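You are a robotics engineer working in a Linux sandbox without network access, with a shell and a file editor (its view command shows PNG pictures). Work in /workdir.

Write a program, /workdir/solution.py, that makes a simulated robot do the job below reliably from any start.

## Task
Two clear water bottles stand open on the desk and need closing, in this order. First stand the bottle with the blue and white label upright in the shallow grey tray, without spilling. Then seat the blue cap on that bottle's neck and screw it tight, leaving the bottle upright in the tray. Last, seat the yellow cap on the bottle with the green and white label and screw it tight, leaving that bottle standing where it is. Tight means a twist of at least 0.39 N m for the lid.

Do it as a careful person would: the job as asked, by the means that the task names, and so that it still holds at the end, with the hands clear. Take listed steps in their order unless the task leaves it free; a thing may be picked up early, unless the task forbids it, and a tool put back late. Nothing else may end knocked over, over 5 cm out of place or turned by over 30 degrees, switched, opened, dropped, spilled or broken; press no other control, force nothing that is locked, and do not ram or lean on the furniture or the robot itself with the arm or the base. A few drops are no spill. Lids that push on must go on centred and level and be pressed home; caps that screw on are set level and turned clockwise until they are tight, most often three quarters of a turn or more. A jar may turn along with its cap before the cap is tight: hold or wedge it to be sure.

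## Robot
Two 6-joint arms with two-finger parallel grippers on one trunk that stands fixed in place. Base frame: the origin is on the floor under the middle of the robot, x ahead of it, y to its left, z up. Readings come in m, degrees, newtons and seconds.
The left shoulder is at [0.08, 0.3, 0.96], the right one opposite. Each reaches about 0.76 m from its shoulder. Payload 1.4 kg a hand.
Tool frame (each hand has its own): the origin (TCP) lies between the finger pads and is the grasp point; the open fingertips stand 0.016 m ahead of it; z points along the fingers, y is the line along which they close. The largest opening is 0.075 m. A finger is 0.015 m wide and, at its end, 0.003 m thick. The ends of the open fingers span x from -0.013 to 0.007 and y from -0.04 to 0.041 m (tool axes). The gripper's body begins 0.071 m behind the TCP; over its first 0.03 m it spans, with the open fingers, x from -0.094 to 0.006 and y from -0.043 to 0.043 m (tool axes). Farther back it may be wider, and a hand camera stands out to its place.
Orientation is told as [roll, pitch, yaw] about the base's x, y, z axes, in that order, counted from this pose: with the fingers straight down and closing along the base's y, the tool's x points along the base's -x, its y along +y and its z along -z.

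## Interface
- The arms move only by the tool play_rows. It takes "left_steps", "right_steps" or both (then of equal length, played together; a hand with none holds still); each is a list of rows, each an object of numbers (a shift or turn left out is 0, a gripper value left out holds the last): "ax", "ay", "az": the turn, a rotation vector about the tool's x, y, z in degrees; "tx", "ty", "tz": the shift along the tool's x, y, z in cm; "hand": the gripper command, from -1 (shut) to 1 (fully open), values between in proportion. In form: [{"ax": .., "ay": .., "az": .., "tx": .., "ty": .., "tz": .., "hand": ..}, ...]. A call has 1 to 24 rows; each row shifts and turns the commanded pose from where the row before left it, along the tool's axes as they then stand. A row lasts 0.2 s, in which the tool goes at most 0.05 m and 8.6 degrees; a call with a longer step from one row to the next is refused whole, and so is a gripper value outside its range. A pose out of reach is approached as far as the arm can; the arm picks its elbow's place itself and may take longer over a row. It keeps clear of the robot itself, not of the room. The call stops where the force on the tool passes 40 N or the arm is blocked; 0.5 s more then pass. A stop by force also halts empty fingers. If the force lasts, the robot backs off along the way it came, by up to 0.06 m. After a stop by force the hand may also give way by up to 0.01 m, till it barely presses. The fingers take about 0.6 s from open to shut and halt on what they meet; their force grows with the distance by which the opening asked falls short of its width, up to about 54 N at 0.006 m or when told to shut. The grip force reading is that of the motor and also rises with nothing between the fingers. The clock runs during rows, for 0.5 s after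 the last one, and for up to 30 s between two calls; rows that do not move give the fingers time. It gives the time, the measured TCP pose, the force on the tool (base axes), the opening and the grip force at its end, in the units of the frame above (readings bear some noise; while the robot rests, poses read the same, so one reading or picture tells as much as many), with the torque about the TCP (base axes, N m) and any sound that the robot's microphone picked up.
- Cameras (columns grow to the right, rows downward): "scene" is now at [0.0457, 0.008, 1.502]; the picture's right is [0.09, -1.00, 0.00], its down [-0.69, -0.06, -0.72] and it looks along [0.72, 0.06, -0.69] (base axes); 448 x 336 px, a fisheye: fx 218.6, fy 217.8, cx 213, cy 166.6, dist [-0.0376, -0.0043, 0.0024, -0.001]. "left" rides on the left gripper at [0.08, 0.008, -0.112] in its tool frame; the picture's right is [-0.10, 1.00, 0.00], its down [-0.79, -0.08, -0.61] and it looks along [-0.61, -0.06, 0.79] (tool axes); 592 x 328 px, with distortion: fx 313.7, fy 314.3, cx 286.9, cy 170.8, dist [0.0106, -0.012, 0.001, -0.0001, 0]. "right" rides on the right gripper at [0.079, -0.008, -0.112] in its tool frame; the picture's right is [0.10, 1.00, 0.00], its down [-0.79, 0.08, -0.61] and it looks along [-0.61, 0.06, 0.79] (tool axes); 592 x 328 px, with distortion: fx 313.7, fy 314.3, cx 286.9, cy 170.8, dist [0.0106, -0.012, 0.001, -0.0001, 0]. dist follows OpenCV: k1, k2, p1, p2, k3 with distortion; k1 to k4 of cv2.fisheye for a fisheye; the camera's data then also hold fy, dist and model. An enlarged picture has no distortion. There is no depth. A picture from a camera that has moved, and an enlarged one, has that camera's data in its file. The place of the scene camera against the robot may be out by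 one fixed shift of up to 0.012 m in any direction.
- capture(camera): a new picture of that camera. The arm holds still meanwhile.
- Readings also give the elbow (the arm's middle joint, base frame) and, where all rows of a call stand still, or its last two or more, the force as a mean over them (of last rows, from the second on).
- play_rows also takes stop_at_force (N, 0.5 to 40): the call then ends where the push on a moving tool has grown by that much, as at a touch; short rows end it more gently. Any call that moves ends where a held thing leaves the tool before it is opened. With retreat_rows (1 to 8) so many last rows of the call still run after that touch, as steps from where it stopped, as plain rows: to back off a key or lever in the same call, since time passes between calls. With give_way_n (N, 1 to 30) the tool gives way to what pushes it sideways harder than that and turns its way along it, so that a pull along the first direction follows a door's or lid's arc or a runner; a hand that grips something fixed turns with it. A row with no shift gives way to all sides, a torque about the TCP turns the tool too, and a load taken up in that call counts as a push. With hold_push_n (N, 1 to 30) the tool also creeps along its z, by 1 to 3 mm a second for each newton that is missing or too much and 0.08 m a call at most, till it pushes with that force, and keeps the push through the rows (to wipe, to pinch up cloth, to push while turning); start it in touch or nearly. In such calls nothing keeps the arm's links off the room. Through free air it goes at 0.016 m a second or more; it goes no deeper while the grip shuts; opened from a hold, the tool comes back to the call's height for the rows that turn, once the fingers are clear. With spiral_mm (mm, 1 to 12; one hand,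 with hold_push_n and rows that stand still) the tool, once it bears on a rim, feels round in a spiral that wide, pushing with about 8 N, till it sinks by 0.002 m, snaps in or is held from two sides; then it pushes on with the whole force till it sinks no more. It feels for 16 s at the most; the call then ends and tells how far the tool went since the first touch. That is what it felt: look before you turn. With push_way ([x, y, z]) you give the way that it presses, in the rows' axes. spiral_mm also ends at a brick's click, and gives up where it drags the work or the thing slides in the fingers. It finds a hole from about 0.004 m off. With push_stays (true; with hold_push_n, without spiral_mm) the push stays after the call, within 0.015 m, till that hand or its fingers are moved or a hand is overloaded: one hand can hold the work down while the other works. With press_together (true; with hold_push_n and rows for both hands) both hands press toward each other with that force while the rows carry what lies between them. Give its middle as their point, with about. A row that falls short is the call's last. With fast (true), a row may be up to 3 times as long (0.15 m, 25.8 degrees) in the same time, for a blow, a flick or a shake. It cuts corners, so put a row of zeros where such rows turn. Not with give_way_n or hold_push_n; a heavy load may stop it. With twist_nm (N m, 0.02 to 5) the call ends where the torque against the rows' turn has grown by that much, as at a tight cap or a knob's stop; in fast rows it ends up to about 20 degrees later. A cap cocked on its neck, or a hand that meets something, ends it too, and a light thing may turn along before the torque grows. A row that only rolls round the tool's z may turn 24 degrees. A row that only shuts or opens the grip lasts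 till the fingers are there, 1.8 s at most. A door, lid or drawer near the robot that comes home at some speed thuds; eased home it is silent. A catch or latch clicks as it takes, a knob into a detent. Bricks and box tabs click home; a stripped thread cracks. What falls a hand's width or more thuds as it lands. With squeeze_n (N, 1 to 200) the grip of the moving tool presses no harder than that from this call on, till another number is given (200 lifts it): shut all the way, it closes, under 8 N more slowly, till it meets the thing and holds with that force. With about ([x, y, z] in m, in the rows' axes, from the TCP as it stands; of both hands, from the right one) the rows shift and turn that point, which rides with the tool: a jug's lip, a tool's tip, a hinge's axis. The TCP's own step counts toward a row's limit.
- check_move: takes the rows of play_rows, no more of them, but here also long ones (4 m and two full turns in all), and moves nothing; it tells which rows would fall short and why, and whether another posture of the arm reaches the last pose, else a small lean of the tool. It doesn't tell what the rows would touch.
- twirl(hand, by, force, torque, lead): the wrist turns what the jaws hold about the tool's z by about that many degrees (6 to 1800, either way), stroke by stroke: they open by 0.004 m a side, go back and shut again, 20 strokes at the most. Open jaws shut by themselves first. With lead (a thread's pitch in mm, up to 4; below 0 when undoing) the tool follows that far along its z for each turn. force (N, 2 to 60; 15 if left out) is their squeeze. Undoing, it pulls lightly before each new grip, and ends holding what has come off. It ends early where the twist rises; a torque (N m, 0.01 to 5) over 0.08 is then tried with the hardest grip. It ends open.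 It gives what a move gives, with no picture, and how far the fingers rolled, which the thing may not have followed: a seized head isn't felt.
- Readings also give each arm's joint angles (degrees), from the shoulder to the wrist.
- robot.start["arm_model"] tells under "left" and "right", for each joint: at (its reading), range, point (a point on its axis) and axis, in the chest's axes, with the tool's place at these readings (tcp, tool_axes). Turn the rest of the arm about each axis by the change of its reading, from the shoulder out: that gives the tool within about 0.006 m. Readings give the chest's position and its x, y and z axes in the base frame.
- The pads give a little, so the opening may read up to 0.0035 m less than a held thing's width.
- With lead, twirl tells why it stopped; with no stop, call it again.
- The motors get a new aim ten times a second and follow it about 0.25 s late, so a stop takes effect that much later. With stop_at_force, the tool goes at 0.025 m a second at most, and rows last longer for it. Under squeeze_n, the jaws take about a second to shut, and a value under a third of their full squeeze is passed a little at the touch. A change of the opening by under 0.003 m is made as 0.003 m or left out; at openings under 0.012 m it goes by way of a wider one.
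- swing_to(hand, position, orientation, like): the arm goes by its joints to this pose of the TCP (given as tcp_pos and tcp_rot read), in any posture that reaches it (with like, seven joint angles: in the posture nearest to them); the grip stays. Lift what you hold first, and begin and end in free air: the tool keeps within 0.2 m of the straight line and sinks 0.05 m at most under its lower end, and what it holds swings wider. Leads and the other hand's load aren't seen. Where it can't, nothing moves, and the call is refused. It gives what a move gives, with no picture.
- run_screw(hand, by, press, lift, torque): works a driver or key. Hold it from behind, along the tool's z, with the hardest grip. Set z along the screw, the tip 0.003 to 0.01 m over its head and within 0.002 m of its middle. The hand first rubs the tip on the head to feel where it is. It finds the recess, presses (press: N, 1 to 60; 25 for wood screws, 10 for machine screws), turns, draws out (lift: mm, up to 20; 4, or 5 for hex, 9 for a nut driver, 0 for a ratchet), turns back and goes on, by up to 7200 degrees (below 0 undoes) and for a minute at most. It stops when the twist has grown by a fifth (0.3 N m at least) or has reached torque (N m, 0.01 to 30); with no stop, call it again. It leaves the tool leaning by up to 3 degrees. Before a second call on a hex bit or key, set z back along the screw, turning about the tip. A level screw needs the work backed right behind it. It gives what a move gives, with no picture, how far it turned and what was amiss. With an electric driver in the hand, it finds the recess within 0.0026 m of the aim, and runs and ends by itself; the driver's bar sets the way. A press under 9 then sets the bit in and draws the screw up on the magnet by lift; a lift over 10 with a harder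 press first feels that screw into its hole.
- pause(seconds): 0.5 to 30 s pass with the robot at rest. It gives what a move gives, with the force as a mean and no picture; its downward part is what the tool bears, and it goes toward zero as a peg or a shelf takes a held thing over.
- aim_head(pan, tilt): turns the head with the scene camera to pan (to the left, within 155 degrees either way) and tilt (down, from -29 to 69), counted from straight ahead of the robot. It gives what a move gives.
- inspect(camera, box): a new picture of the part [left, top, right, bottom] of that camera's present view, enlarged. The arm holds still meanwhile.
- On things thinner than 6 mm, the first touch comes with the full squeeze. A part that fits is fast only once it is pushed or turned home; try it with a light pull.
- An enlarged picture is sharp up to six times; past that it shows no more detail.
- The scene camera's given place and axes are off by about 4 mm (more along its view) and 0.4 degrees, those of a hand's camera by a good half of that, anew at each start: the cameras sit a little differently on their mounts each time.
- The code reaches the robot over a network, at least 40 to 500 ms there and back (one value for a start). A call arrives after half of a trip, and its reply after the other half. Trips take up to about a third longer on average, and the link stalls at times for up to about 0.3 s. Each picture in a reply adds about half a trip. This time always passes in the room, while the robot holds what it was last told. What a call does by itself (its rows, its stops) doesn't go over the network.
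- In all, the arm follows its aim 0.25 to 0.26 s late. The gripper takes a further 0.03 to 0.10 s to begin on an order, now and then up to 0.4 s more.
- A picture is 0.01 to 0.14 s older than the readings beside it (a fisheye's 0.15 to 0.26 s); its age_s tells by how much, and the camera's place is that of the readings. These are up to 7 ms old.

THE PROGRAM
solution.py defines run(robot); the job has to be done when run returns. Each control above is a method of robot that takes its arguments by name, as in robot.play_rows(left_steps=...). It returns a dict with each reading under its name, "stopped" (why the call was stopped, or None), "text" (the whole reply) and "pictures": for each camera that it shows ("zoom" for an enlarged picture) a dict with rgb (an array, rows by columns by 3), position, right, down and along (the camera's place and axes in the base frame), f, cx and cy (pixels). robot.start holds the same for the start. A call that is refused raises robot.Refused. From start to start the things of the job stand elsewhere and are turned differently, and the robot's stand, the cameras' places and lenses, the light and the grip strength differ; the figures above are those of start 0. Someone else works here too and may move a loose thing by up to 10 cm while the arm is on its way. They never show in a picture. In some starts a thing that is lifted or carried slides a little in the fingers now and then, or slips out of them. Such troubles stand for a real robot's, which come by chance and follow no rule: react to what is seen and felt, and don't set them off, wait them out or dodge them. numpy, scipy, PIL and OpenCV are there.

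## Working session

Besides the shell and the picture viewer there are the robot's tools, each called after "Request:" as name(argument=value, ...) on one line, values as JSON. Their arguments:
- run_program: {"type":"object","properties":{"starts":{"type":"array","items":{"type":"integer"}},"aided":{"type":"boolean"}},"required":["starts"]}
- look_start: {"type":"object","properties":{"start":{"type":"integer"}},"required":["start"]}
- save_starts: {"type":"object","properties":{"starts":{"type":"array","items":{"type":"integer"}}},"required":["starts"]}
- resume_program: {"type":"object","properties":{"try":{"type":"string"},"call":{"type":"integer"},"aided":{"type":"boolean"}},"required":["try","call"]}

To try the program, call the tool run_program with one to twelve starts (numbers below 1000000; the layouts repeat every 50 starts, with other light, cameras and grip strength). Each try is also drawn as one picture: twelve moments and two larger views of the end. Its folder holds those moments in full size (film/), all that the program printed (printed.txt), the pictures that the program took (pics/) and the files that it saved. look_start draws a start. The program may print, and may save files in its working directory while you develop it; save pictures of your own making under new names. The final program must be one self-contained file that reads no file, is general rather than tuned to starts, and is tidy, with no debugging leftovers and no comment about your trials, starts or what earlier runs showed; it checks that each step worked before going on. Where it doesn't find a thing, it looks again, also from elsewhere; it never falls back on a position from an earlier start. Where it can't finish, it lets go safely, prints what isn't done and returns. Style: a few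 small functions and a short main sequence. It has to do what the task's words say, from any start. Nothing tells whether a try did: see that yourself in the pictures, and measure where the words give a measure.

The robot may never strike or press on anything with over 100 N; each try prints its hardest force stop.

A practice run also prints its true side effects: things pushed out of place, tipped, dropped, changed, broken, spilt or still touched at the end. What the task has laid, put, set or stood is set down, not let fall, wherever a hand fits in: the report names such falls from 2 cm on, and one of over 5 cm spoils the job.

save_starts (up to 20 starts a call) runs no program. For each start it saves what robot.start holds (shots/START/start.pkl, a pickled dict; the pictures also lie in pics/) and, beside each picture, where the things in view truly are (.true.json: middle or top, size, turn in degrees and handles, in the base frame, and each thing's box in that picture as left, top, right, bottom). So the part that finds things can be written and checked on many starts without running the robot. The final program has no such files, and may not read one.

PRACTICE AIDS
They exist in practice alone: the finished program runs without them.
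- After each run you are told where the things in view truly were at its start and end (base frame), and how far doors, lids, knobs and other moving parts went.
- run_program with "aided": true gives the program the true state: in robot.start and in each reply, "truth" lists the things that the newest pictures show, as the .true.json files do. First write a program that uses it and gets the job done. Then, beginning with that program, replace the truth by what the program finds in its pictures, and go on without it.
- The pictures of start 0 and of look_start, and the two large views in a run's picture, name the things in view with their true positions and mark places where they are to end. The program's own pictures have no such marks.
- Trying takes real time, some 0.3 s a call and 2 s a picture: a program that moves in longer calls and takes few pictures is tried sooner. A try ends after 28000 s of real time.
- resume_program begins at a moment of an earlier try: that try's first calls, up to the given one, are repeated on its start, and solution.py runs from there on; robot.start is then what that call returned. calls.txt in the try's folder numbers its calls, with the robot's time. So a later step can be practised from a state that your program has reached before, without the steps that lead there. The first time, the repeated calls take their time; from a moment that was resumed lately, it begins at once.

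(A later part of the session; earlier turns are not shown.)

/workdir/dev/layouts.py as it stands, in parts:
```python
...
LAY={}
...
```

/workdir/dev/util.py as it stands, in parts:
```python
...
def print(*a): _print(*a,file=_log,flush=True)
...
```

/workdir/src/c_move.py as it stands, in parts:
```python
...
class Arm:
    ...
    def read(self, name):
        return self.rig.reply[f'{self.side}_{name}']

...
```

```bash
cd /workdir; cat src/e_rig.py src/f_find.py src/g_bottle.py dev/hooks.py dev/s2.py dev/s3.py dev/v0.py
```

```text
# ---------------------------------------------------------------- the robot and what it knows of the desk

TILES = [(0.5, y, DESK + 0.04) for y in (-0.3, 0.0, 0.3)]


class Rig:
    """The robot with its arms and cameras, and where the bottles were last seen."""

    def __init__(self, robot):
        self.robot, self.reply = robot, robot.start
        self.arms = {side: Arm(self, side) for side in BASE}
        self.lenses = dict(robot.start['pictures'])
        self.mounts = {}
        for side, arm in self.arms.items():
            (p, axes), (position, camera) = arm.pose, camera_pose(self.lenses[side])
            self.mounts[side] = (position - p) @ axes, axes.T @ camera
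        self.feet = {}

    def unfold(self):
        """Lifts both arms straight up, parks them and turns the head to the desk."""
        for arm in self.arms.values():
            arm.follow(poses_of(arm.side, joint_line([arm.joints, arm.joints + [0, -35, 0, 0, 0, 0]])))
            arm.park()
        self.reply = self.robot.aim_head(pan=0, tilt=52)
        self.reply = self.robot.pause(seconds=1.5)
        self.lenses['scene'] = self.robot.capture(camera='scene')['pictures']['scene']

    def obstacles(self, side, but=None):
        bottles = [bottle_balls(foot) for label, foot in self.feet.items() if label != but]
        return np.vstack(bottles + [self.arms[OTHER[side]].balls()])

    def look(self, camera, place, radius):
        """An enlarged picture of all that lies within a radius of a place."""
        lens = self.lenses[camera]
        if camera == 'scene':
            position, axes = camera_pose(lens)
            ray = unit((place - position) @ axes)
            bend = np.arccos(ray[2]) / max(np.hypot(*ray[:2]), 1e-9)
        else:
            (p, tool), mount = self.arms[camera].pose, self.mounts[camera]
            position, axes = p + tool @ mount[0], tool @ mount[1]
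            ray = unit((place - position) @ axes)
            bend = 1 / max(ray[2], 0.1)
        size = np.array(lens['rgb'].shape[1::-1])
        half = np.clip(lens['f'] * radius / np.linalg.norm(place - position), 28, size.min() / 2)
        middle = np.clip([lens['cx'], lens['cy']] + lens['f'] * bend * ray[:2], half, size - half)
        box = np.r_[middle - half, middle + half].astype(int).tolist()
        return View(self.robot.inspect(camera=camera, box=box)['pictures']['zoom'])

    def overview(self):
        return [self.look('scene', np.array(place), 0.24) for place in TILES]


def likely_places(views, shape, height, facing=True, count=3):
    """The few places, at a height over the desk, where the shape fits best."""
    grid = np.stack(np.meshgrid(np.arange(0.26, 0.78, 0.003), np.arange(-0.5, 0.5, 0.003), DESK + height), -1)
    grid = grid.reshape(-1, 3)
    scores = np.zeros(len(grid))
    for view in views:
        shown = np.all(np.abs(view.pixels(grid) / view.maps['blue'].shape[::-1] - 0.5) < 0.5, axis=1)
        edges = view.match(shape, grid[shown], view.facing(grid[shown], UP) if facing else np.eye(3))
        scores[shown] = np.maximum(scores[shown], edges.mean(axis=1) + edges.min(axis=1))
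    places = []
    for _ in range(count):
        places.append(grid[np.argmax(scores)])
        scores[np.linalg.norm(grid - places[-1], axis=1) < 0.03] = 0
    return places


def find_round(rig, views, shape, height, radius, least):
    """Where on the desk a round shape stands upright with all its main edges showing, or None."""
    for place in likely_places(views, shape(0.003), height):
        view = rig.look('scene', place + height / 3 * UP, radius)
        middle, _, quality = fit(view, shape, place, np.diag([0.012, 0.012, 0]), 0, COARSE)
        if np.all(quality > least):
            return middle - height * UP
    return None


def find_bottle(rig, views, label):
    return find_round(rig, views, partial(bottle_shape, label), LABEL_Z, 0.12, [0.1, 0.15, -1, 0.25, -1])


def find_cap(rig, views, tone):
    return find_round(rig, views, partial(cap_shape, tone), CAP_H / 2, 0.05, 0.3)


def find_tray(rig, views):
    for place in likely_places(views, tray_shape(np.array([-1, 1, 0]), 0.004), 0, facing=False):
        middle, along, quality = fit_tray(rig.look('scene', place, 0.11), place, 0.02)
        if quality.min() > 0.15:
            return middle, along
    return None


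# ---------------------------------------------------------------- handling a bottle

HOLDS = [(75, 0.1), (80, 0.11), (85, 0.12), (90, 0.13)]  # lean of the hand and height of its grip
STANDOFF = 0.09


def hold_pose(foot, heading, hold, back=0.0):
    return foot + hold[1] * UP - back * level(heading), tool_axes(heading, hold[0])


def hold_merit(rig, side, label, foot, heading, hold):
    """How well a hand can come to a bottle from a heading; its natural heading and least lean are best."""
    poses = [hold_pose(foot, heading, hold, back) for back in np.linspace(0, STANDOFF, 4)]
    awkward = abs(heading - bearing(side, foot)) + 2 * (hold[0] - HOLDS[0][0])
    return merit(side, poses, rig.obstacles(side, but=label)) - 1e-4 * awkward


def sight_label(arm, label, place, doubt):
    """The label's middle and the bottle's axis, as the hand's camera shows them."""
    view = arm.rig.look(arm.side, place, 1.0)
    middle, up, quality = fit(view, partial(label_shape, label), place, doubt * np.eye(3), 9, COARSE)
    log('  label', mm(middle - place), np.degrees(up[:2]).round(1), quality.round(2), 'tool', mm((middle - arm.pose[0]) @ arm.pose[1]))
    if min(quality[:2]) < 0.15:
        raise Trouble(f'the {label} bottle is not where it was')
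    return middle, up


def grip_bottle(arm, label, heading, hold):
    """Brings the open hand round a bottle, guided by its camera, and closes it."""
    foot = arm.rig.feet[label]
    start = hold_pose(foot, heading, hold, STANDOFF)
    arm.travel(joints_for(arm.side, [start])[0])
    arm.settle(start, 0.003)
    place, doubt = foot + LABEL_Z * UP, 0.035
    for back in (0.045, 0.0):
        middle, up = sight_label(arm, label, place, doubt)
        right = righting(up)
        foot = arm.pose[0] + right @ (middle - arm.pose[0]) - LABEL_Z * UP
        p, axes = hold_pose(foot, heading, hold, back)
        arm.settle((p, right.T @ axes), 0.0015)
        place, doubt = p + right.T @ (foot + LABEL_Z * UP - p), 0.012
    width = arm.grip(0, squeeze_n=30)
    if abs(width - 2 * BOTTLE_R) > 0.006:
        raise Trouble(f'the {arm.side} hand missed the {label} bottle')
    return foot, right


# ================= practice logging (not part of the program)
import pickle,sys,traceback
_log=open('log.txt','w'); LOG=[]; TAG=['']; LAST={}
np.set_printoptions(precision=4,suppress=True,linewidth=220)
def log(*a): print(*a,file=_log,flush=True)
def mm(v): return np.round(1000*np.asarray(v,float),1)
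class Spy:
    def __init__(s,robot): s._r=robot; s.start=robot.start; s.Refused=robot.Refused; s.n=0; LAST['reply']=robot.start; LAST['spy']=s
    def __getattr__(s,name):
        f=getattr(s._r,name)
        def call(**k):
            r=f(**k); s.n+=1; LAST['clock']=r.get('clock',LAST.get('clock'))
            if 'left_tcp_pos' in r: LAST['reply']=r
            if r.get('pictures'):
                fr=sys._getframe(1); names=[]
                while fr and len(names)<4: names.append(fr.f_code.co_name); fr=fr.f_back
                LAST['truth']=r.get('truth')
                for key,pic in r['pictures'].items():
                    LOG.append(dict(tag=TAG[0] or '/'.join(n for n in names[::-1] if n not in('look','<listcomp>','run','_run')),n=s.n,cam=k.get('camera'),pic=pic,truth=r.get('truth'),read={a:b for a,b in LAST['reply'].items() if a not in('pictures','truth','text')}))
            else:
                extra=[l for l in r.get('text','').split('\n') if not l.startswith(('clock','left_','right_','chest','head')) and 'joints allow' not in l]
                if extra: log(f'  [{s.n}]',name,' | '.join(extra)[:330])
            return r
        return call
def true(name,p):
    ts=[t for t in (LAST.get('truth') or []) if t['name']==name and 'centre' in t]
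    return min(ts,key=lambda t:np.linalg.norm(np.array(t['centre'])-p)) if ts else dict(centre=[np.nan]*3,tilt=-1,yaw=0,foot_top_z=[0,0])
def wrap(f):
    def g(robot):
        try: f(Spy(robot))
        except Exception: log(traceback.format_exc()); print('CRASH',traceback.format_exc()[-90:])
        finally: log('end clock',LAST.get('clock'),'calls',LAST['spy'].n); pickle.dump(LOG,open('log.pkl','wb'))
    return g
def tb(p): 
    t=true('water bottle',p); return t
@wrap
def run(robot):
    g=Rig(robot); g.unfold(); views=g.overview()
    for l in CAP_OF: g.feet[l]=find_bottle(g,views,l)
    tray,along=find_tray(g,views); ttray=np.array(true('grey battery tray',tray)['centre'])
    R=g.arms['right']; foot=g.feet['blue']
    m,h,hold=max((hold_merit(g,'right','blue',foot,h,hold),h,hold) for h in bearing('right',foot)+np.arange(-70,71,5) for hold in HOLDS)
    log('plan',m,h,hold)
    foot,right=grip_bottle(R,'blue',h,hold); log('foot',mm(foot-g.feet['blue']),R.read('gripper_width'),R.read('gripper_force'))
    def state(tag):
        TAG[0]='h'+tag; g.look('right',R.pose[0],1)
        TAG[0]='s'+tag; g.look('scene',R.pose[0],.125); t=true('water bottle',R.pose[0]); tt=true('grey battery tray',tray)
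        log(tag,'read',mm(R.pose[0]),'cmd-read',mm(R.command[0]-R.pose[0]),'true-read',mm(t['centre']-R.pose[0]),'true-tray',mm(t['centre']-np.array(tt['centre'])),t['tilt'],t['foot_top_z'],'tray moved',mm(tt['centre']-ttray),tt['yaw'],R.read('wrist_force'))
    state('grip'); P=R.pose
    R.settle(shifted(P,.025*UP),.003,.01,12); state('lift')
    h2=max((hold_merit(g,'right','blue',tray,h2,hold)-2e-4*abs(h2-55),h2) for h2 in np.arange(0,100,5))[1]; log('h2',h2)
    goal=(np.r_[tray[:2],P[0][2]+.025],turn(np.radians(h2-h)*UP)@P[1])
    R.go((goal[0]+R.command[0]-R.pose[0],turn(np.radians(h2-h)*UP)@R.command[1]),.012,3); R.settle(goal,.002); state('over')
    log('CALL',robot.n)
    goal=shifted(goal,-.06*UP)
    for i in range(16):
        R.correct(goal,.006)
        if R.command[0][2]<R.pose[0][2]-.006: break
    state('down')
    R.grip(.075); state('open'); R.shift(-.09*level(h2)); TAG[0]='end'; g.look('scene',tray+.1*UP,.125); log(true('water bottle',tray))
@wrap
def run(robot):
    g=Rig.__new__(Rig); g.robot=robot; g.reply=robot.start; g.arms={s:Arm(g,s) for s in BASE}
    R=g.arms['right']; R.command=shifted(R.pose,np.array([-.3,.9,-4.7])/1000); P=R.pose; C=R.command
    def st(tag,r=None):
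        robot.capture(camera='right'); t=true('water bottle',R.pose[0])
        log(tag,r,'read',mm(R.pose[0]-P[0]),'lag',mm(R.command[0]-R.pose[0]),'jlag',(joints_for('right',[R.command])[0]-R.joints).round(1),'j',R.joints.round(1),t['centre'],t['tilt'],R.read('wrist_force'))
    st('start')
    J=joints_for('right',[C])[0]
    r=R.go(shifted(C,.085*UP),.008); st('cont',r)
    g.reply=robot.pause(seconds=2); st('pause')
    g.reply=robot.pause(seconds=5); st('pause')
    for i in range(3): r=R.shift(-.012*UP); st('down',r)
    for i in range(4): r=R.shift(.012*UP); st('up',r)
import pickle,glob,sys,time
from functools import partial
from scipy.optimize import minimize
sys.path.insert(0,'/workdir/dev')
for f in sorted(glob.glob('/workdir/src/[a-z]_*.py')): exec(open(f).read())
np.set_printoptions(precision=4,suppress=True,linewidth=200)
def load(r): return pickle.load(open(r+'/log.pkl','rb'))
def tagged(L,t): return [e for e in L if e['tag']==t]
def truefoot(e,k): return np.r_[sorted([t['centre'][:2] for t in e['truth'] if t['name']=='water bottle'],key=lambda p:p[1])[k],DESK]
def near(e,name,p): return min([t for t in e['truth'] if t['name']==name and 'centre' in t],key=lambda t:np.linalg.norm(np.array(t['centre'])-p))
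def readpose(r,h): return np.array(r[h+'_tcp_pos']),Rotation.from_euler('xyz',r[h+'_tcp_rot'],degrees=True).as_matrix()@FINGERS_DOWN
def draw(pic,items,sc=1):
    view=View(pic); im=cv2.resize(pic['rgb'][:,:,::-1],None,fx=sc,fy=sc,interpolation=cv2.INTER_CUBIC)
    for shape,p,up in items:
        s=unit(np.cross(up,view.position-p)); F=np.array([np.cross(s,up),s,up])
        for _,a,b in shape:
            for q in view.pixels(p+(a+b)/2@F): cv2.circle(im,tuple(np.round((q+.5)*sc-.5).astype(int).tolist()),1,(0,0,255),-1)
    return im
def crop(im,c,w,h):
    im=cv2.copyMakeBorder(im,h,h,w,w,0); x,y=np.clip(np.round(c).astype(int),0,[im.shape[1]-2*w,im.shape[0]-2*h]); return im[y+h//2:y+h//2+h,x+w//2:x+w//2+w]
def sheet(ims,cols,out='m.png'):
    h=max(i.shape[0] for i in ims);w=max(i.shape[1] for i in ims)
    W=np.zeros((h*((len(ims)+cols-1)//cols),w*cols,3),np.uint8)
    for k,i in enumerate(ims): W[h*(k//cols):h*(k//cols)+i.shape[0],w*(k%cols):w*(k%cols)+i.shape[1]]=i
    cv2.imwrite('/workdir/'+out,W)
```

```bash
cd /workdir; cat dev/e3.py dev/e4.py dev/e5.py dev/e6.py dev/base.py dev/layouts.py dev/s4.py; ls runs; cat runs/013_start1/log.txt | head -80
```

```text
def run(robot):
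    g=Rig(robot); g.rise()
    robot.aim_head(pan=0,tilt=50); robot.pause(seconds=1); g.snap('scene'); g.truth()
    h='left'
    cap=np.array([0.53,0.23,0.7665]); neck=np.array([0.409,0.14,0.973])
    R=tool_rot(-20,35); G=np.array([-0.001,0,0.011])
    g.goto(h,cap-R@G+[0,0,.25],R)
    g.line(h,cap-R@G+[0,0,.10]); g.err(h,'hi'); g.snap(h,'hi')
    g.line(h,cap-R@G+[0,0,.03]); g.err(h,'mid'); both(g,h,'mid'); g.look(cap,25,'mid')
    g.line(h,cap-R@G+[0,0,-.015],step=0.005,stop_at_force=8); g.err(h,'touch'); both(g,h,'touch');g.look(cap,25,'touch')
    g.line(h,g.cmd[h][0]+[0,0,.003]); g.err(h,'up')
    g.grip(h,-1); g.err(h,'shut'); both(g,h,'shut'); g.truth()
    g.line(h,g.cmd[h][0]+[0,0,.25]); g.err(h,'lifted'); both(g,h,'lifted'); g.truth()
    R=tool_rot(-10,35)
    g.line(h,neck-R@G+[0,0,.03],R); g.err(h,'over'); both(g,h,'over'); g.truth(); g.look(neck,25,'over')
    dump()
def run(robot):
    g=Rig(robot); g.snap('scene')
    neck=np.array([0.409,0.14,0.973]); h='left'; G=np.array([-0.001,0,0.011])
    g.cmd[h]=(neck-tool_rot(-10,35)@G+[0,0,.03],tool_rot(-10,35))
    R=tool_rot(55,80); p=np.array([0.409,0.14,0.86]); d=R[:,2]*[1,1,0]
    g.goto('right',p-0.12*d+[0,0,.12],R)
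    g.line('right',p-0.10*d); g.err('right','pre'); g.snap('right','pre')
    settle(g,'right',p-0.06*d,R,2); g.err('right','pre2'); g.snap('right','pre2')
    g.line('right',g.cmd['right'][0]+0.06*d,step=0.01); g.err('right','around'); g.snap('right','around'); lid(g,h,neck)
    g.grip('right',-1,squeeze_n=25); g.err('right','held'); g.snap('right','held'); g.look(p,35)
    for k in range(3):
        c=lid(g,h,neck); b=np.array(thing(g,'water bottle',neck)['centre'])
        g.line(h,g.cmd[h][0]+(np.r_[b[:2],0.986]-c)); g.err(h,'align')
    lid(g,h,neck); g.zoom(h,[190,60,390,200])
    for k in range(9):
        g.line(h,g.cmd[h][0]+[0,0,-.003],step=0.0015); g.err(h,'down'); lid(g,h,neck); print(g.r['text'].split('head pan')[1][20:], [l for l in g.r['text'].split('\n') if 'sound' in l or 'hear' in l])
    g.zoom(h,[190,60,390,200])
    dump()
def run(robot):
    g=Rig(robot)
    neck=np.array([0.409,0.14,0.973]); h='left'
    g.cmd[h]=(g.cmd[h][0]+[0.0023,-0.001,-0.0006],g.cmd[h][1])
    g.err(h); lid(g,h,neck)
    way=[float(v) for v in g.cmd[h][1].T@[0,0,-1]]
    g.r=robot.play_rows(left_steps=[{'tx':0}]*10,hold_push_n=8,spiral_mm=4,push_way=way); print(g.r['stopped'],g.r['text']); g.err(h); lid(g,h,neck)
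    g.zoom(h,[190,60,390,200])
    g.cmd[h]=pose(g.r,h)
    for k in range(4):
        c=lid(g,h,neck)
        arc(g,h,c,-12,per=4); g.err(h,'turn')
    lid(g,h,neck);g.zoom(h,[190,60,390,200])
    dump()
def run(robot):
    g=Rig(robot)
    neck=np.array([0.409,0.14,0.973]); h='left'
    c=lid(g,h,neck); 
    for s in range(7):
        g.grip(h,0.4)
        g.cmd[h]=(g.cmd[h][0],g.cmd[h][1])
        arc(g,h,c,64 if s else 64,per=8); g.err(h,'back')
        g.grip(h,-1)
        for k in range(4):
            ok=arc(g,h,c,-16,per=4,twist_nm=0.6); g.err(h,'turn'); print('    holder',g.r['right_wrist_force'],g.r['right_moment'],g.r['right_tcp_rot'],[l for l in g.r['text'].split('\n') if not l.startswith(('left','right','chest','head','clock'))])
            if k==3 or not ok: lid(g,h,neck)
            if not ok: break
        if not ok: break
    g.zoom(h,[190,60,390,200])
    dump()
import numpy as np
import cv2
from scipy.spatial.transform import Rotation as Rot
from scipy.optimize import least_squares

DOWN = np.diag([-1.0, 1.0, -1.0])
UP = np.array([0.0, 0.0, 1.0])


def rot_from_reading(rpy):
    return Rot.from_euler('xyz', rpy, degrees=True).as_matrix() @ DOWN


def turn(vec):
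    return cv2.Rodrigues(np.asarray(vec, float))[0]


def rotvec(R):
    return Rot.from_matrix(R).as_rotvec()


def tool_rot(heading, lean):
    """Fingers lean from straight down towards the heading (degrees)."""
    return turn([0, 0, np.radians(heading)]) @ turn([0, -np.radians(lean), 0]) @ DOWN


class Cam:
    def __init__(self, pic):
        self.rgb = pic.get('rgb')
        self.pos = np.array(pic['position'], float)
        u, _, vt = np.linalg.svd(np.array([pic['right'], pic['down'], pic['along']], float).T)
        self.R = u @ vt
        self.K = np.array([[pic['f'], 0, pic['cx']], [0, pic.get('fy', pic['f']), pic['cy']], [0, 0, 1.0]])
        self.dist = np.array(pic['dist'], float) if pic.get('dist') is not None else np.zeros(5)
        self.fisheye = pic.get('model') == 'fisheye'

    def project(self, pts):
        p = (np.asarray(pts, float).reshape(-1, 3) - self.pos) @ self.R
        z = np.zeros(3)
        f = cv2.fisheye.projectPoints if self.fisheye else cv2.projectPoints
        return f(p.reshape(-1, 1, 3), z, z, self.K, self.dist)[0].reshape(-1, 2)

    def rays(self, px):
        px = np.asarray(px, float).reshape(-1, 1, 2)
        f = cv2.fisheye.undistortPoints if self.fisheye else cv2.undistortPoints
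        n = f(px, self.K, self.dist).reshape(-1, 2)
        d = np.c_[n, np.ones(len(n))] @ self.R.T
        return d / np.linalg.norm(d, axis=1)[:, None]

    def on_level(self, px, z):
        d = self.rays(px)
        return self.pos + d * ((z - self.pos[2]) / d[:, 2])[:, None]
import json
LAY={}
for s in range(30):
    b=[];tray=None
    for c in ['scene','left','right']:
        for t in json.load(open(f'/workdir/shots/{s}/pics/000_{c}.true.json'))['things']:
            if t['name']=='water bottle' and t['centre'][:2] not in b: b.append(t['centre'][:2])
            if t['name']=='grey battery tray' and 'top' in t: tray=t['top'][:2]
    b.sort(key=lambda p:p[1])
    LAY[s]=dict(blue=b[0],green=b[1],tray=tray,bcap=[tray[0]+.1,tray[1]-.08],ycap=[tray[0]+.1,tray[1]+.39])
@wrap
def run(robot):
    g=Rig(robot); g.unfold()
    for side,P in (('left',(np.array([.5,.25,1.05]),tool_axes(0,35))),('right',(np.array([.62,-.3,.9]),tool_axes(0,75))),('right',(np.array([.42,-.3,.85]),tool_axes(0,35)))):
        a=g.arms[side]; J=joints_for(side,[P])[0]; a.travel(J); lag={}
        for s in (1,-1,1,-1):
            a.go(poses_of(side,J-s*np.array([2,2,-2,3,3,3]))[0],.02); a.go(poses_of(side,J)[0],.008); lag.setdefault(s,[]).append((J-a.joints)*[1,1,-1,1,1,1])
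        up,dn=np.mean(lag[1],0),np.mean(lag[-1],0)
        log(side,J.round(0),'fric',((up-dn)/2).round(2),'sag',((up+dn)/2*[1,1,-1,1,1,1]).round(2),'rep',np.abs(np.r_[np.diff(lag[1],axis=0),np.diff(lag[-1],axis=0)]).max(0).round(2))
    # creep out of the dead band
    out=[]
    for k in range(1,9):
        a.go(poses_of(side,J+k*.3*np.array([1,1,-1,1,1,1]))[0],.02); out.append(((a.joints-J)*[1,1,-1,1,1,1]).round(2))
    log(np.array(out).T)
002_start1
004_start0
005_start0
006_start18
007_start18
008_start18
009_start18
010_start1
010_start12
010_start25
010_start4
010_start5
010_start7
011_start10
011_start11
011_start16
011_start2
011_start20
011_start23
011_start28
011_start5
012_start1
012_start12
012_start5
012_start7
013_start1
013_start12
013_start7
014_start12
015_start1
015_start12
015_start7
plan 0.038 48.12043733828828 (75, 0.1)
    correct [-3.6  1.7 -2.9] [-0.1 -0.1  0.7] lag [-3.6  1.7 -2.9]
  label [-1.7  2.3  2.6] [-0.4  3. ] [0.49 0.57 0.46] tool [-16.    1.   89.8]
    correct [29.4 35.5  6.4] [-3.3 -0.3 -0.4] lag [-2.5  1.1 -2.3]
    correct [ 2.9  0.5 -1.5] [-0.1  0.3 -0.1] lag [ 0.4  1.6 -3.8]
    correct [1.5 0.1 1. ] [-0.   0.  -0.2] lag [ 1.9  1.7 -2.9]
  label [2.1 6.4 2.5] [-4.9 -0.8] [0.63 0.68 0.45] tool [-5.8  3.3 50.2]
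    correct [30.  38.8 -1.9] [ 3.8 -4.6  0.1] lag [ 0.6  1.3 -2.7]
    correct [0.4 1.3 2.7] [ 0.6 -0.2 -0.1] lag [ 1.   2.7 -0. ]
foot [-0.5  8.3  3.7] 0.0636 28.8
grip read [491.6 -59.8 862.6] cmd-read [0.6 1.5 1. ] true-read [ 2.4 -6.2  3.4] true-tray [ 64.  94. 100.] 0 [0.76, 0.973] tray moved [0. 0. 0.] 0.0 [-4.3, -2.1, 2.7]
    correct [ 0.  0. 25.] [0. 0. 0.] lag [0.6 1.5 1. ]
    correct [ 0.8  0.9 24. ] [ 0.3 -0.5  0.1] lag [ 1.4  2.4 10. ]
    correct [ 2.1  2.9 23.4] [ 1.  -1.9  0.5] lag [ 3.5  5.3 19.4]
    correct [ 3.   1.7 22.7] [ 0.9 -1.9  0.3] lag [ 6.5  7.  28.7]
    correct [ 3.9  0.5 22.3] [ 0.6 -2.1  0.2] lag [10.4  7.5 38.3]
    correct [ 2.5  0.4 18.7] [ 0.2 -1.4  0. ] lag [12.9  7.9 44.7]
    correct [ 1.8 -1.4 11.7] [-0.1 -0.1 -0.6] lag [14.7  6.5 47.7]
lift read [492.8 -59.5 887.7] cmd-read [13.5  6.2 45.9] true-read [ 1.2 -4.5  1.3] true-tray [ 64.  96. 123.] 1 [0.781, 0.996] tray moved [0. 0. 0.] 0.0 [-0.4, 0.2, -7.9]
h2 60
    correct [ -8.1  -6.3 -21.4] [-4.6  1.5  0.9] lag [ 5.4 -0.1 24.5]
    correct [ 1.4  1.7 -1.9] [ 0.   0.5 -0.4] lag [ 6.7  1.6 22.6]
    correct [ 1.4  1.2 -1.3] [ 0.1  0.3 -0.3] lag [ 8.1  2.7 21.3]
over read [ 429.8 -164.2  888.3] cmd-read [ 8.1  4.  20.6] true-read [ 0.2 -3.8  8.7] true-tray [  0.  -8. 131.] 3 [0.789, 1.006] tray moved [0. 0. 0.] 0.0 [1.3, -1.0, -3.4]
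CALL 41
    correct [  0.1   1.3 -60.7] [0.1 0.1 0.4] lag [ 8.1  4.  20.6]
    correct [ -0.5   0.5 -57.1] [0.2 0.2 0.4] lag [ 7.6  4.5 18.2]
    correct [ -0.5  -0.7 -50.2] [-0.1  0.1 -0. ] lag [ 7.   3.8 19.1]
    correct [ -0.6  -0.5 -47.4] [-0.1  0.2  0.1] lag [ 6.4  3.2 15.9]
    correct [  0.8   0.7 -41.4] [-0.  -0.1 -0.1] lag [ 7.1  3.9 15.9]
    correct [  0.5   0.4 -34.3] [-0.1 -0.2 -0.1] lag [ 7.6  4.3 17. ]
    correct [ -1.5  -1.1 -34.2] [-0.1  1.4 -0.4] lag [ 6.   3.1 11.1]
    correct [ -1.5  -1.9 -34.1] [-0.2  1.6 -0.7] lag [4.5 1.2 5.2]
    correct [ -2.1  -1.  -33.4] [-0.4  1.6 -0.5] lag [ 2.3  0.2 -0.1]
    correct [ -2.5  -1.2 -33.1] [-0.4  1.5 -0.6] lag [-0.2 -1.  -5.8]
down read [ 432.6 -161.8  860.5] cmd-read [ -3.   -2.2 -11.6] true-read [-0.6 -2.2 10.5] true-tray [  1.  -4. 105.] 3 [0.763, 0.98] tray moved [1. 0. 0.] 0.0 [-0.9, 0.8, 3.4]
open read [ 432.  -163.   854.7] cmd-read [-2.4 -1.  -5.8] true-read [ 3.   3.  15.3] true-tray [  4.   0. 104.] 0 [0.764, 0.977] tray moved [1. 0. 0.] 0.0 [1.7, -0.1, 1.0]
{'name': 'water bottle', 'centre': [0.435, -0.16, 0.87], 'size': [0.064, 0.064, 0.213], 'yaw': 32.0, 'tilt': 0, 'foot_top_z': [0.764, 0.977]}
end clock 70.4 calls 58
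```

View /workdir/start0/pics/000_scene.png

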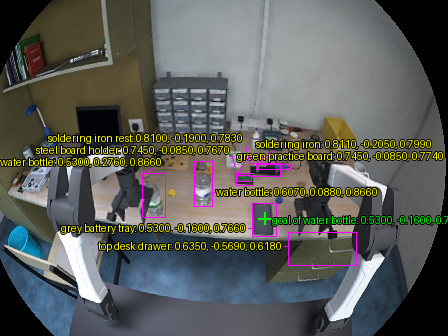

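```bash
cd /workdir; python3 -c "
exec(open('dev/layouts.py').read())
for s,l in LAY.items(): print(s,{k:[round(x,3) for x in v] for k,v in l.items()})
"; cat runs/009_start18/printed.txt | cut -c1-260 | head -70
```

```text
0 {'blue': [0.607, 0.088], 'green': [0.53, 0.276], 'tray': [0.53, -0.16], 'bcap': [0.63, -0.24], 'ycap': [0.63, 0.23]}
1 {'blue': [0.494, -0.066], 'green': [0.398, 0.071], 'tray': [0.43, -0.16], 'bcap': [0.53, -0.24], 'ycap': [0.53, 0.23]}
2 {'blue': [0.576, -0.053], 'green': [0.523, 0.037], 'tray': [0.48, -0.21], 'bcap': [0.58, -0.29], 'ycap': [0.58, 0.18]}
3 {'blue': [0.575, 0.022], 'green': [0.453, 0.296], 'tray': [0.48, -0.16], 'bcap': [0.58, -0.24], 'ycap': [0.58, 0.23]}
4 {'blue': [0.633, 0.148], 'green': [0.505, 0.327], 'tray': [0.48, -0.11], 'bcap': [0.58, -0.19], 'ycap': [0.58, 0.28]}
5 {'blue': [0.519, 0.035], 'green': [0.422, 0.062], 'tray': [0.43, -0.16], 'bcap': [0.53, -0.24], 'ycap': [0.53, 0.23]}
6 {'blue': [0.442, -0.001], 'green': [0.393, 0.115], 'tray': [0.38, -0.21], 'bcap': [0.48, -0.29], 'ycap': [0.48, 0.18]}
7 {'blue': [0.505, 0.068], 'green': [0.457, 0.325], 'tray': [0.43, -0.11], 'bcap': [0.53, -0.19], 'ycap': [0.53, 0.28]}
8 {'blue': [0.535, -0.001], 'green': [0.428, 0.276], 'tray': [0.43, -0.11], 'bcap': [0.53, -0.19], 'ycap': [0.53, 0.28]}
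9 {'blue': [0.552, 0.018], 'green': [0.414, 0.086], 'tray': [0.38, -0.16], 'bcap': [0.48, -0.24], 'ycap': [0.48, 0.23]}
10 {'blue': [0.528, 0.018], 'green': [0.409, 0.076], 'tray': [0.43, -0.11], 'bcap': [0.53, -0.19], 'ycap': [0.53, 0.28]}
11 {'blue': [0.481, -0.023], 'green': [0.433, 0.071], 'tray': [0.43, -0.11], 'bcap': [0.53, -0.19], 'ycap': [0.53, 0.28]}
12 {'blue': [0.53, 0.104], 'green': [0.41, 0.178], 'tray': [0.43, -0.16], 'bcap': [0.53, -0.24], 'ycap': [0.53, 0.23]}
13 {'blue': [0.512, -0.049], 'green': [0.355, 0.204], 'tray': [0.38, -0.21], 'bcap': [0.48, -0.29], 'ycap': [0.48, 0.18]}
14 {'blue': [0.459, 0.002], 'green': [0.377, 0.14], 'tray': [0.43, -0.11], 'bcap': [0.53, -0.19], 'ycap': [0.53, 0.28]}
15 {'blue': [0.553, 0.033], 'green': [0.481, 0.178], 'tray': [0.48, -0.11], 'bcap': [0.58, -0.19], 'ycap': [0.58, 0.28]}
16 {'blue': [0.469, 0.127], 'green': [0.401, 0.251], 'tray': [0.38, -0.16], 'bcap': [0.48, -0.24], 'ycap': [0.48, 0.23]}
17 {'blue': [0.54, 0.011], 'green': [0.512, 0.148], 'tray': [0.43, -0.16], 'bcap': [0.53, -0.24], 'ycap': [0.53, 0.23]}
18 {'blue': [0.593, 0.069], 'green': [0.409, 0.14], 'tray': [0.43, -0.16], 'bcap': [0.53, -0.24], 'ycap': [0.53, 0.23]}
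19 {'blue': [0.551, -0.043], 'green': [0.517, 0.146], 'tray': [0.43, -0.16], 'bcap': [0.53, -0.24], 'ycap': [0.53, 0.23]}
20 {'blue': [0.606, -0.034], 'green': [0.5, 0.018], 'tray': [0.48, -0.21], 'bcap': [0.58, -0.29], 'ycap': [0.58, 0.18]}
21 {'blue': [0.58, 0.105], 'green': [0.44, 0.163], 'tray': [0.48, -0.16], 'bcap': [0.58, -0.24], 'ycap': [0.58, 0.23]}
22 {'blue': [0.593, 0.037], 'green': [0.457, 0.13], 'tray': [0.48, -0.16], 'bcap': [0.58, -0.24], 'ycap': [0.58, 0.23]}
23 {'blue': [0.477, 0.015], 'green': [0.449, 0.147], 'tray': [0.38, -0.11], 'bcap': [0.48, -0.19], 'ycap': [0.48, 0.28]}
24 {'blue': [0.565, 0.019], 'green': [0.401, 0.19], 'tray': [0.43, -0.16], 'bcap': [0.53, -0.24], 'ycap': [0.53, 0.23]}
25 {'blue': [0.532, -0.059], 'green': [0.498, 0.084], 'tray': [0.43, -0.16], 'bcap': [0.53, -0.24], 'ycap': [0.53, 0.23]}
26 {'blue': [0.539, 0.113], 'green': [0.387, 0.245], 'tray': [0.43, -0.11], 'bcap': [0.53, -0.19], 'ycap': [0.53, 0.28]}
27 {'blue': [0.512, -0.049], 'green': [0.482, 0.082], 'tray': [0.43, -0.16], 'bcap': [0.53, -0.24], 'ycap': [0.53, 0.23]}
28 {'blue': [0.585, 0.027], 'green': [0.469, 0.058], 'tray': [0.48, -0.11], 'bcap': [0.58, -0.19], 'ycap': [0.58, 0.28]}
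29 {'blue': [0.555, 0.016], 'green': [0.465, 0.113], 'tray': [0.38, -0.16], 'bcap': [0.48, -0.24], 'ycap': [0.48, 0.23]}
```

```bash
cd /workdir; cat runs/008_start18/printed.txt | cut -c1-400 | head -50; cat runs/006_start18/printed.txt | cut -c1-260 | head -40; cat runs/015_start1/log.txt
```

```text
left [-8. 17. 74. 55.  4. -6.] fric [0.17 0.78 0.45 0.57 0.39 0.28] sag [-0.02 -0.15 -0.12  0.19  0.14  0.07] rep [0.08 0.17 0.28 0.25 0.19 0.32]
right [  0.  32. 117. -44.   0.   0.] fric [0.18 0.76 0.42 0.48 0.32 0.37] sag [ 0.08  0.02 -0.29  0.2  -0.08  0.03] rep [0.12 0.12 0.28 0.26 0.03 0.06]
right [  0.   7. 133.   5.   0.   0.] fric [0.15 0.58 0.47 0.34 0.26 0.31] sag [-0.16  0.04 -0.22  0.08  0.18 -0.15] rep [0.15 0.41 0.27 0.58 0.37 0.04]
[[ 0.47  0.57  0.71  0.84  1.29  1.68  2.    2.16]
 [ 0.65  0.67  0.67  0.7   0.9   1.3   1.63  1.98]
 [ 0.11  0.08  0.15  0.63  1.14  1.34  1.42  1.75]
 [-0.05  0.2   0.67  1.12  1.39  1.58  1.62  1.76]
 [ 0.16  0.41  0.79  1.07  1.36  1.4   1.54  2.31]
 [ 0.63  0.72  0.76  0.78  1.4   1.82  1.93  2.15]]
end clock 71.7 calls 43
```

```bash
cd /workdir; ls runs/009_start18 runs/008_start18; cat runs/009_start18/log.txt | cut -c1-260 | head -70; cat runs/008_start18/log.txt | cut -c1-500 | head -30
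```

```text
runs/008_start18:
calls.txt
film
film.png
log.pkl
log.txt
pics
printed.txt
solution.py

runs/009_start18:
calls.txt
film
film.png
log.pkl
log.txt
pics
printed.txt
solution.py
    lid [0.412, 0.137, 0.973] yaw -129.0 tilt 1 {'foot_top_z': [0.966, 0.98]} | bottle [0.411, 0.139, 0.867] -1.0 1
grip left 0.0526 0.1 None
back left t=52.9 p [0.402  0.1375 0.9815] dp [ 0.2  2.5 -5.8] dR [ 0.3  0.  -0.8] F [-2.6, 3.9, -1.8] M [-0.05, -0.03, -0.07] w 0.0526
grip left 0.0302 50.3 None
turn left t=55.8 p [0.4042 0.1396 0.9827] dp [ 2.6  1.7 -4.6] dR [0.4 0.  0.4] F [2.7, -3.2, 1.2] M [-0.1, -0.21, 0.11] w 0.0302
    holder [1.7, 0.1, -0.2] [0.1, 0.22, 0.03] [9.9, -80.6, 43.7] []
turn left t=57.2 p [0.4047 0.1406 0.9839] dp [ 2.4 -0.1 -3.4] dR [0.3 0.2 0.3] F [0.3, 0.7, -1.6] M [-0.27, -0.23, 0.12] w 0.0302
    holder [0.9, -1.0, 0.4] [0.14, 0.25, -0.04] [11.5, -80.5, 41.9] []
turn left t=58.6 p [0.4053 0.1433 0.9847] dp [ 1.6  0.1 -2.6] dR [-0.1 -0.1  0.3] F [-4.4, 0.7, -1.7] M [-0.21, -0.22, 0.08] w 0.0304
    holder [0.9, 0.0, 0.5] [0.16, 0.21, -0.09] [11.7, -80.5, 41.7] []
turn left t=60.1 p [0.4065 0.145  0.9854] dp [ 0.8 -0.3 -1.9] dR [ 0.1 -0.   0.3] F [-5.4, 0.9, -1.2] M [-0.27, -0.17, 0.07] w 0.0304
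    holder [0.8, -0.6, -0.1] [0.18, 0.2, -0.06] [11.7, -80.5, 41.7] []
    lid [0.414, 0.137, 0.972] yaw 168.0 tilt 1 {'foot_top_z': [0.965, 0.979]} | bottle [0.412, 0.138, 0.867] -1.0 1
grip left 0.0525 0.1 None
back left t=63.5 p [0.403  0.1371 0.9825] dp [ 1.2  2.1 -4.8] dR [ 0.6 -0.  -0.9] F [-3.0, 3.4, -2.1] M [-0.1, 0.0, -0.07] w 0.0525
grip left 0.0307 50.7 None
turn left t=65.9 p [0.4049 0.139  0.9835] dp [ 3.3  1.1 -3.8] dR [0.6 0.1 0.4] F [1.2, -2.3, 1.4] M [-0.09, -0.04, 0.12] w 0.0307
    holder [1.1, -0.6, 0.0] [0.12, 0.23, 0.0] [9.3, -80.6, 44.3] []
turn left t=67.3 p [0.4052 0.1408 0.9846] dp [ 2.9  0.1 -2.7] dR [ 0.4  0.1 -0.2] F [0.7, -1.9, 2.2] M [-0.09, -0.1, 0.11] w 0.0307
    holder [0.7, -0.5, 0.1] [0.19, 0.2, 0.0] [10.0, -80.5, 43.5] []
turn left t=68.7 p [0.4053 0.1426 0.9855] dp [ 1.6 -0.6 -1.8] dR [-0.1 -0.3  0.4] F [-4.0, 0.7, -0.2] M [-0.2, -0.16, 0.08] w 0.0307
    holder [0.2, -0.4, 0.5] [0.18, 0.12, -0.06] [10.3, -80.5, 43.2] []
turn left t=70.2 p [0.4066 0.145  0.9862] dp [ 0.9 -0.3 -1.1] dR [-0.3 -0.2 -0.4] F [-6.4, 0.8, -0.3] M [-0.15, -0.17, 0.07] w 0.0307
    holder [1.0, 0.0, 0.3] [0.16, 0.2, -0.01] [10.3, -80.5, 43.2] []
    lid [0.413, 0.137, 0.971] yaw 104.0 tilt 1 {'foot_top_z': [0.964, 0.978]} | bottle [0.411, 0.139, 0.867] -1.0 1
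grip left 0.0526 0.0 None
back left t=73.8 p [0.4034 0.1375 0.9826] dp [ 1.6  2.5 -4.7] dR [ 0.6  0.2 -0.7] F [-2.3, 2.9, -1.5] M [-0.09, -0.05, -0.11] w 0.0526
grip left 0.0302 51.7 None
turn left t=76.7 p [0.4057 0.1383 0.9837] dp [ 4.1  0.4 -3.6] dR [0.6 0.  0.3] F [1.7, -1.1, 1.3] M [-0.11, -0.06, 0.1] w 0.0302
    holder [0.8, -0.7, -0.6] [0.09, 0.09, -0.07] [10.1, -80.6, 43.5] []
turn left t=78.1 p [0.4063 0.1401 0.9849] dp [ 4.  -0.6 -2.4] dR [0.3 0.1 0.3] F [1.4, -0.9, 2.0] M [-0.02, -0.16, 0.11] w 0.0302
    holder [-0.7, 0.0, 0.1] [0.14, 0.21, 0.01] [10.9, -80.5, 42.5] []
turn left t=79.5 p [0.4066 0.1417 0.9856] dp [ 2.9 -1.5 -1.7] dR [-0.2 -0.2 -0.1] F [-5.6, 1.5, -0.6] M [-0.28, -0.2, 0.07] w 0.0302
    holder [0.6, 0.0, 0.2] [0.12, 0.23, 0.0] [11.5, -80.5, 41.9] []
turn left t=81.0 p [0.4074 0.1426 0.9865] dp [ 1.7 -2.7 -0.8] dR [-0.3  0.2 -0.4] F [-8.0, 2.2, 0.0] M [-0.18, -0.33, 0.11] w 0.0302
    holder [1.2, 0.0, 0.6] [0.1, 0.39, 0.09] [11.8, -80.5, 41.5] []
    lid [0.414, 0.137, 0.971] yaw 40.0 tilt 2 {'foot_top_z': [0.964, 0.978]} | bottle [0.412, 0.138, 0.867] -1.0 1
grip left 0.0522 0.0 None
back left t=84.4 p [0.4037 0.1367 0.9821] dp [ 1.9  1.7 -5.2] dR [ 0.4  0.2 -0.6] F [-5.1, 3.8, -3.5] M [0.02, -0.11, -0.01] w 0.0522
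grip left 0.0306 50.8 None
turn left t=87.5 p [0.4055 0.1381 0.9837] dp [ 3.9  0.2 -3.6] dR [0.4 0.1 1.4] F [3.5, -3.7, 3.8] M [0.09, 0.06, 0.42] w 0.0306
    holder [-0.8, 0.4, -0.2] [0.13, 0.11, -0.25] [10.0, -80.6, 43.3] []
turn left t=88.9 p [0.4085 0.1397 0.9848] dp [ 6.2 -1.  -2.5] dR [-0.8  0.4  3.4] F [3.3, -3.8, 3.7] M [-0.08, 0.07, 0.68] w 0.0306
    holder [0.5, 0.1, -0.2] [0.26, 0.04, -0.5] [12.1, -80.5, 40.2] []
turn left t=90.3 p [0.4122 0.1421 0.9861] dp [ 8.5 -1.1 -1.2] dR [-2.2  0.9  5.9] F [-5.5, -0.3, -0.1] M [-0.47, -0.02, 1.14] w 0.0306
    holder [0.3, 0.6, -0.2] [0.35, -0.1, -0.88] [13.6, -80.6, 37.7] []
turn left t=91.7 p [0.4128 0.1466 0.9878] dp [7.1 1.3 0.5] dR [-1.5  1.4  5.8] F [-0.9, -1.0, 0.2] M [-0.42, 0.13, 1.12] w 0.0302
    holder [-0.6, 0.7, 0.2] [0.43, -0.21, -0.86] [12.4, -80.7, 38.5] []
    lid [0.422, 0.14, 0.971] yaw 0.0 tilt 3 {'foot_top_z': [0.963, 0.979]} | bottle [0.417, 0.134, 0.868] -8.0 4
grip left 0.0523 0.0 None
back left t=95.1 p [0.4056 0.1353 0.9829] dp [ 3.8  0.3 -4.4] dR [ 0.2  0.2 -0.9] F [-2.5, 2.6, -2.3] M [-0.06, -0.02, -0.1] w 0.0523
grip left 0.0299 51.4 None
STOP stopped in row 4 (left hand): the held thing left the tool; the commanded pose is now the measured one
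turn left t=98.6 p [0.4073 0.1358 0.994 ] dp [0. 0. 0.] dR [0. 0. 0.] F [-0.8, -0.4, 0.6] M [0.06, 0.02, 0.02] w 0.0
    holder [1.1, -1.1, -0.2] [-0.07, 0.05, -0.05] [5.3, -81.0, 47.1] ['stopped in row 4 (left hand): the held thing left the tool; the commanded pose is now the measured one']
    lid [0.421, 0.149, 0.971] yaw 1.0 tilt 8 {'foot_top_z': [0.962, 0.98]} | bottle [0.416, 0.136, 0.869] -7.0 8
 left t=37.9 p [0.3997 0.1401 0.9968] dp [-2.3  1.   0.6] dR [0. 0. 0.] F [1.6, -0.4, 1.8] M [0.01, 0.06, -0.01] w 0.0307
    lid [0.408, 0.14, 0.985] yaw -81.0 tilt 1 {'foot_top_z': [0.978, 0.992]} | bottle [0.408, 0.141, 0.867] 0.0 1
stopped in row 10 (left hand): it sank and bears again, or is held from two sides; the commanded pose is now the measured one clock: 43.4
left_tcp_pos: [0.4014, 0.1405, 0.9847]
left_tcp_rot: [-0.4, -36.8, -10.2]
left_wrist_force: [0.0, 0.0, 0.3]
left_mean force: [0.67, -0.75, 7.93]
left_moment: [-0.05, 0.07, 0.02]
left_gripper_width: 0.0306
left_gripper_force: 51.2
left_joint angles: [27.9, 0.0, 0.0, 108.3, 36.1, 100.1, 14.3]
left_elbow: [0.0779, 0.291, 1.2241]
right_tcp_pos: [0.4148, 0.1382, 0.8606]
right_tcp_rot: [4.3, -80.6, 49.8]
right_wrist_force: [0.6, 0.1, 0.0]
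right_mean force: [-0.82, -2.38, 1.81]
right_moment: [-0.02, 0.02, 0.05]
right_gripper_width: 0.0624
right_gripper_force: 21.5
right_joint angles: [49.7, 42.3, 0.0, 118.7, -61.6, 85.6, 0.0]
right_elbow: [0.1881, -0.149, 1.1553]
left joints allow a turn about the tool's z of: [70.0, -100.0]
the left tool went since the first touch: [-0.0004, 0.0005, -0.0067]
chest position: [-0.0, -0.0001, 0.9601]
chest axes: [[1.0, 0.0, 0.0], [0.0, 1.0, 0.0], [0.0, 0.0, 1.0]]
head pan, tilt: [0.0, 50.0]
stopped in row 10 (left hand): it sank and bears again, or is held from two sides; the commanded pose is now the measured one
 left t=43.4 p [0.4014 0.1405 0.9847] dp [ -0.6   1.4 -11.5] dR [-0.6 -2.4  0.2] F [0.0, 0.0, 0.3] M [-0.05, 0.07, 0.02] w 0.0306
    lid [0.41, 0.139, 0.973] yaw -81.0 tilt 0 {'foot_top_z': [0.966, 0.98]} | bottle [0.41, 0.14, 0.867] 0.0 0
    lid [0.41, 0.139, 0.973] yaw -81.0 tilt 0 {'foot_top_z': [0.966, 0.98]} | bottle [0.41, 0.14, 0.867] 0.0 0
```

```bash
cd /workdir; cat runs/014_start12/log.txt | cut -c1-300; tail -22 runs/013_start12/log.txt | cut -c1-250; tail -22 runs/013_start7/log.txt | cut -c1-250
```

```text
start None read [0. 0. 0.] lag [-0.3  0.9 -4.7] jlag [ 0.1  0.8 -0.1 -0.7 -0.1  0. ] j [ 35.9  46.1 101.2 -44.   23.3  -9.4] [0.531, 0.104, 0.867] 0 [-1.2, -2.2, 3.7]
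cont None read [-11.2 -11.   25. ] lag [10.9 11.9 55.3] jlag [ 0.2 -2.8 -1.6 -4.3  0.4  0.2] j [ 35.9  38.5  99.3 -25.9  22.7  -9.6] [0.517, 0.093, 0.887] 8 [-2.7, -1.1, -7.8]
pause None read [-11.6 -10.9  24.6] lag [11.3 11.8 55.7] jlag [ 0.1 -2.8 -1.5 -4.6  0.5  0.2] j [ 35.9  38.5  99.2 -25.6  22.7  -9.5] [0.517, 0.093, 0.888] 8 [-0.1, -1.0, -6.6]
pause None read [-11.4 -10.8  25.5] lag [11.1 11.7 54.8] jlag [ 0.2 -2.7 -1.4 -4.6  0.3  0.2] j [ 35.9  38.5  99.2 -25.5  22.8  -9.6] [0.517, 0.093, 0.889] 8 [0.3, -0.4, -6.7]
down None read [-9.6 -9.1 28.5] lag [ 9.3 10.  39.8] jlag [ 0.1 -1.5 -0.6 -5.5  0.5  0.2] j [ 35.9  38.6  99.3 -26.9  22.6  -9.5] [0.52, 0.095, 0.893] 6 [1.7, 0.7, -4.0]
down None read [-9.  -8.7 25.3] lag [ 8.7  9.6 31. ] jlag [ 0.1 -0.6 -0.4 -5.9  0.4  0.2] j [ 35.9  39.1  99.8 -28.6  22.7  -9.6] [0.52, 0.095, 0.89] 6 [0.1, -0.2, -0.8]
down None read [-9.8 -9.4  9.4] lag [ 9.5 10.3 34.9] jlag [ 0.1 -1.  -0.4 -6.1  0.5  0.2] j [ 35.9  40.9 100.4 -30.5  22.7  -9.6] [0.519, 0.094, 0.874] 6 [0.3, 0.7, -0.9]
up None read [-11.2 -10.5   7.5] lag [10.9 11.4 48.8] jlag [ 0.1 -2.3 -1.  -4.9  0.4  0.2] j [ 35.9  40.8 100.3 -29.5  22.7  -9.6] [0.518, 0.093, 0.871] 7 [1.8, 1.6, -5.8]
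up None read [-13.4 -11.5  10.2] lag [13.1 12.4 58.1] jlag [ 0.1 -2.9 -1.6 -4.6  0.4  0.2] j [ 35.9  40.  100.2 -27.7  22.7  -9.5] [0.516, 0.092, 0.873] 8 [1.2, -0.7, -10.5]
up None read [-12.2 -10.6  24. ] lag [11.9 11.5 56.3] jlag [ 0.1 -2.8 -1.5 -4.6  0.6  0.2] j [ 36.   38.5  99.3 -25.5  22.6  -9.5] [0.517, 0.093, 0.887] 8 [-4.1, -4.3, -6.3]
up None read [-10.9  -9.8  35.2] lag [10.6 10.7 57.1] jlag [ 0.1 -3.  -1.3 -4.6  0.5  0.2] j [ 36.   37.5  98.1 -23.3  22.6  -9.6] [0.518, 0.094, 0.898] 8 [-1.9, -1.5, -8.9]
end clock 55.6 calls 21
    correct [-0.4  0.3 23.8] [ 0.  0. -0.] lag [-0.7  1.2  4.1]
    correct [ 1.   1.7 23.1] [ 0.8 -0.7  0.1] lag [ 0.3  2.9 13.4]
    correct [ 2.   2.6 22.8] [ 1.3 -1.4  0.2] lag [ 2.3  5.5 23.1]
    correct [ 1.7  2.7 21.9] [ 1.3 -1.4  0.2] lag [ 4.   8.2 32.2]
    correct [ 2.3  2.3 21.5] [ 1.1 -1.7  0.2] lag [ 6.3 10.5 41.8]
    correct [ 2.7  1.7 20.9] [ 1.  -1.6  0.1] lag [ 9.  12.2 51.2]
  [37] play_rows stops so far: 1 | stopped in row 2 (right hand): the arm was blocked; the commanded pose is now the measured one
Traceback (most recent call last):
  File "solution.py", line 602, in g
    try: f(Spy(robot))
         ~^^^^^^^^^^^^
  File "solution.py", line 622, in run
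    R.settle(shifted(P,.025*UP),.003,.01,12); state('lift')
    ~~~~~~~~^^^^^^^^^^^^^^^^^^^^^^^^^^^^^^^^
  File "solution.py", line 243, in settle
    self.correct(pose, most)
    ~~~~~~~~~~~~^^^^^^^^^^^^
  File "solution.py", line 235, in correct
    raise Trouble(f'the {self.side} hand met something')
<run_path>.Trouble: the right hand met something

end clock 45.2 calls 37
    correct [ 0.  0. 25.] [0. 0. 0.] lag [ 1.4 -0.7 -2.8]
    correct [ 0.2  0.1 24.4] [ 0.1 -0.1 -0. ] lag [ 1.6 -0.6  6.6]
    correct [ 3.   2.3 24.2] [ 1.1 -1.3 -0.1] lag [ 4.6  1.7 16.4]
    correct [ 3.3  2.6 23.7] [ 1.2 -1.6  0.1] lag [ 7.9  4.3 25.9]
    correct [ 3.1  3.3 23.4] [ 1.3 -1.7  0.1] lag [11.   7.6 35.6]
    correct [ 2.9  3.3 23.2] [ 1.2 -1.6  0.1] lag [13.9 10.9 45.4]
    correct [ 2.5  2.  22. ] [ 1.2 -1.2 -0.1] lag [16.4 12.9 54.2]
Traceback (most recent call last):
  File "solution.py", line 602, in g
    try: f(Spy(robot))
         ~^^^^^^^^^^^^
  File "solution.py", line 622, in run
    R.settle(shifted(P,.025*UP),.003,.01,12); state('lift')
    ~~~~~~~~^^^^^^^^^^^^^^^^^^^^^^^^^^^^^^^^
  File "solution.py", line 243, in settle
    self.correct(pose, most)
    ~~~~~~~~~~~~^^^^^^^^^^^^
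  File "solution.py", line 235, in correct
    raise Trouble(f'the {self.side} hand met something')
<run_path>.Trouble: the right hand met something

end clock 41.7 calls 31
```

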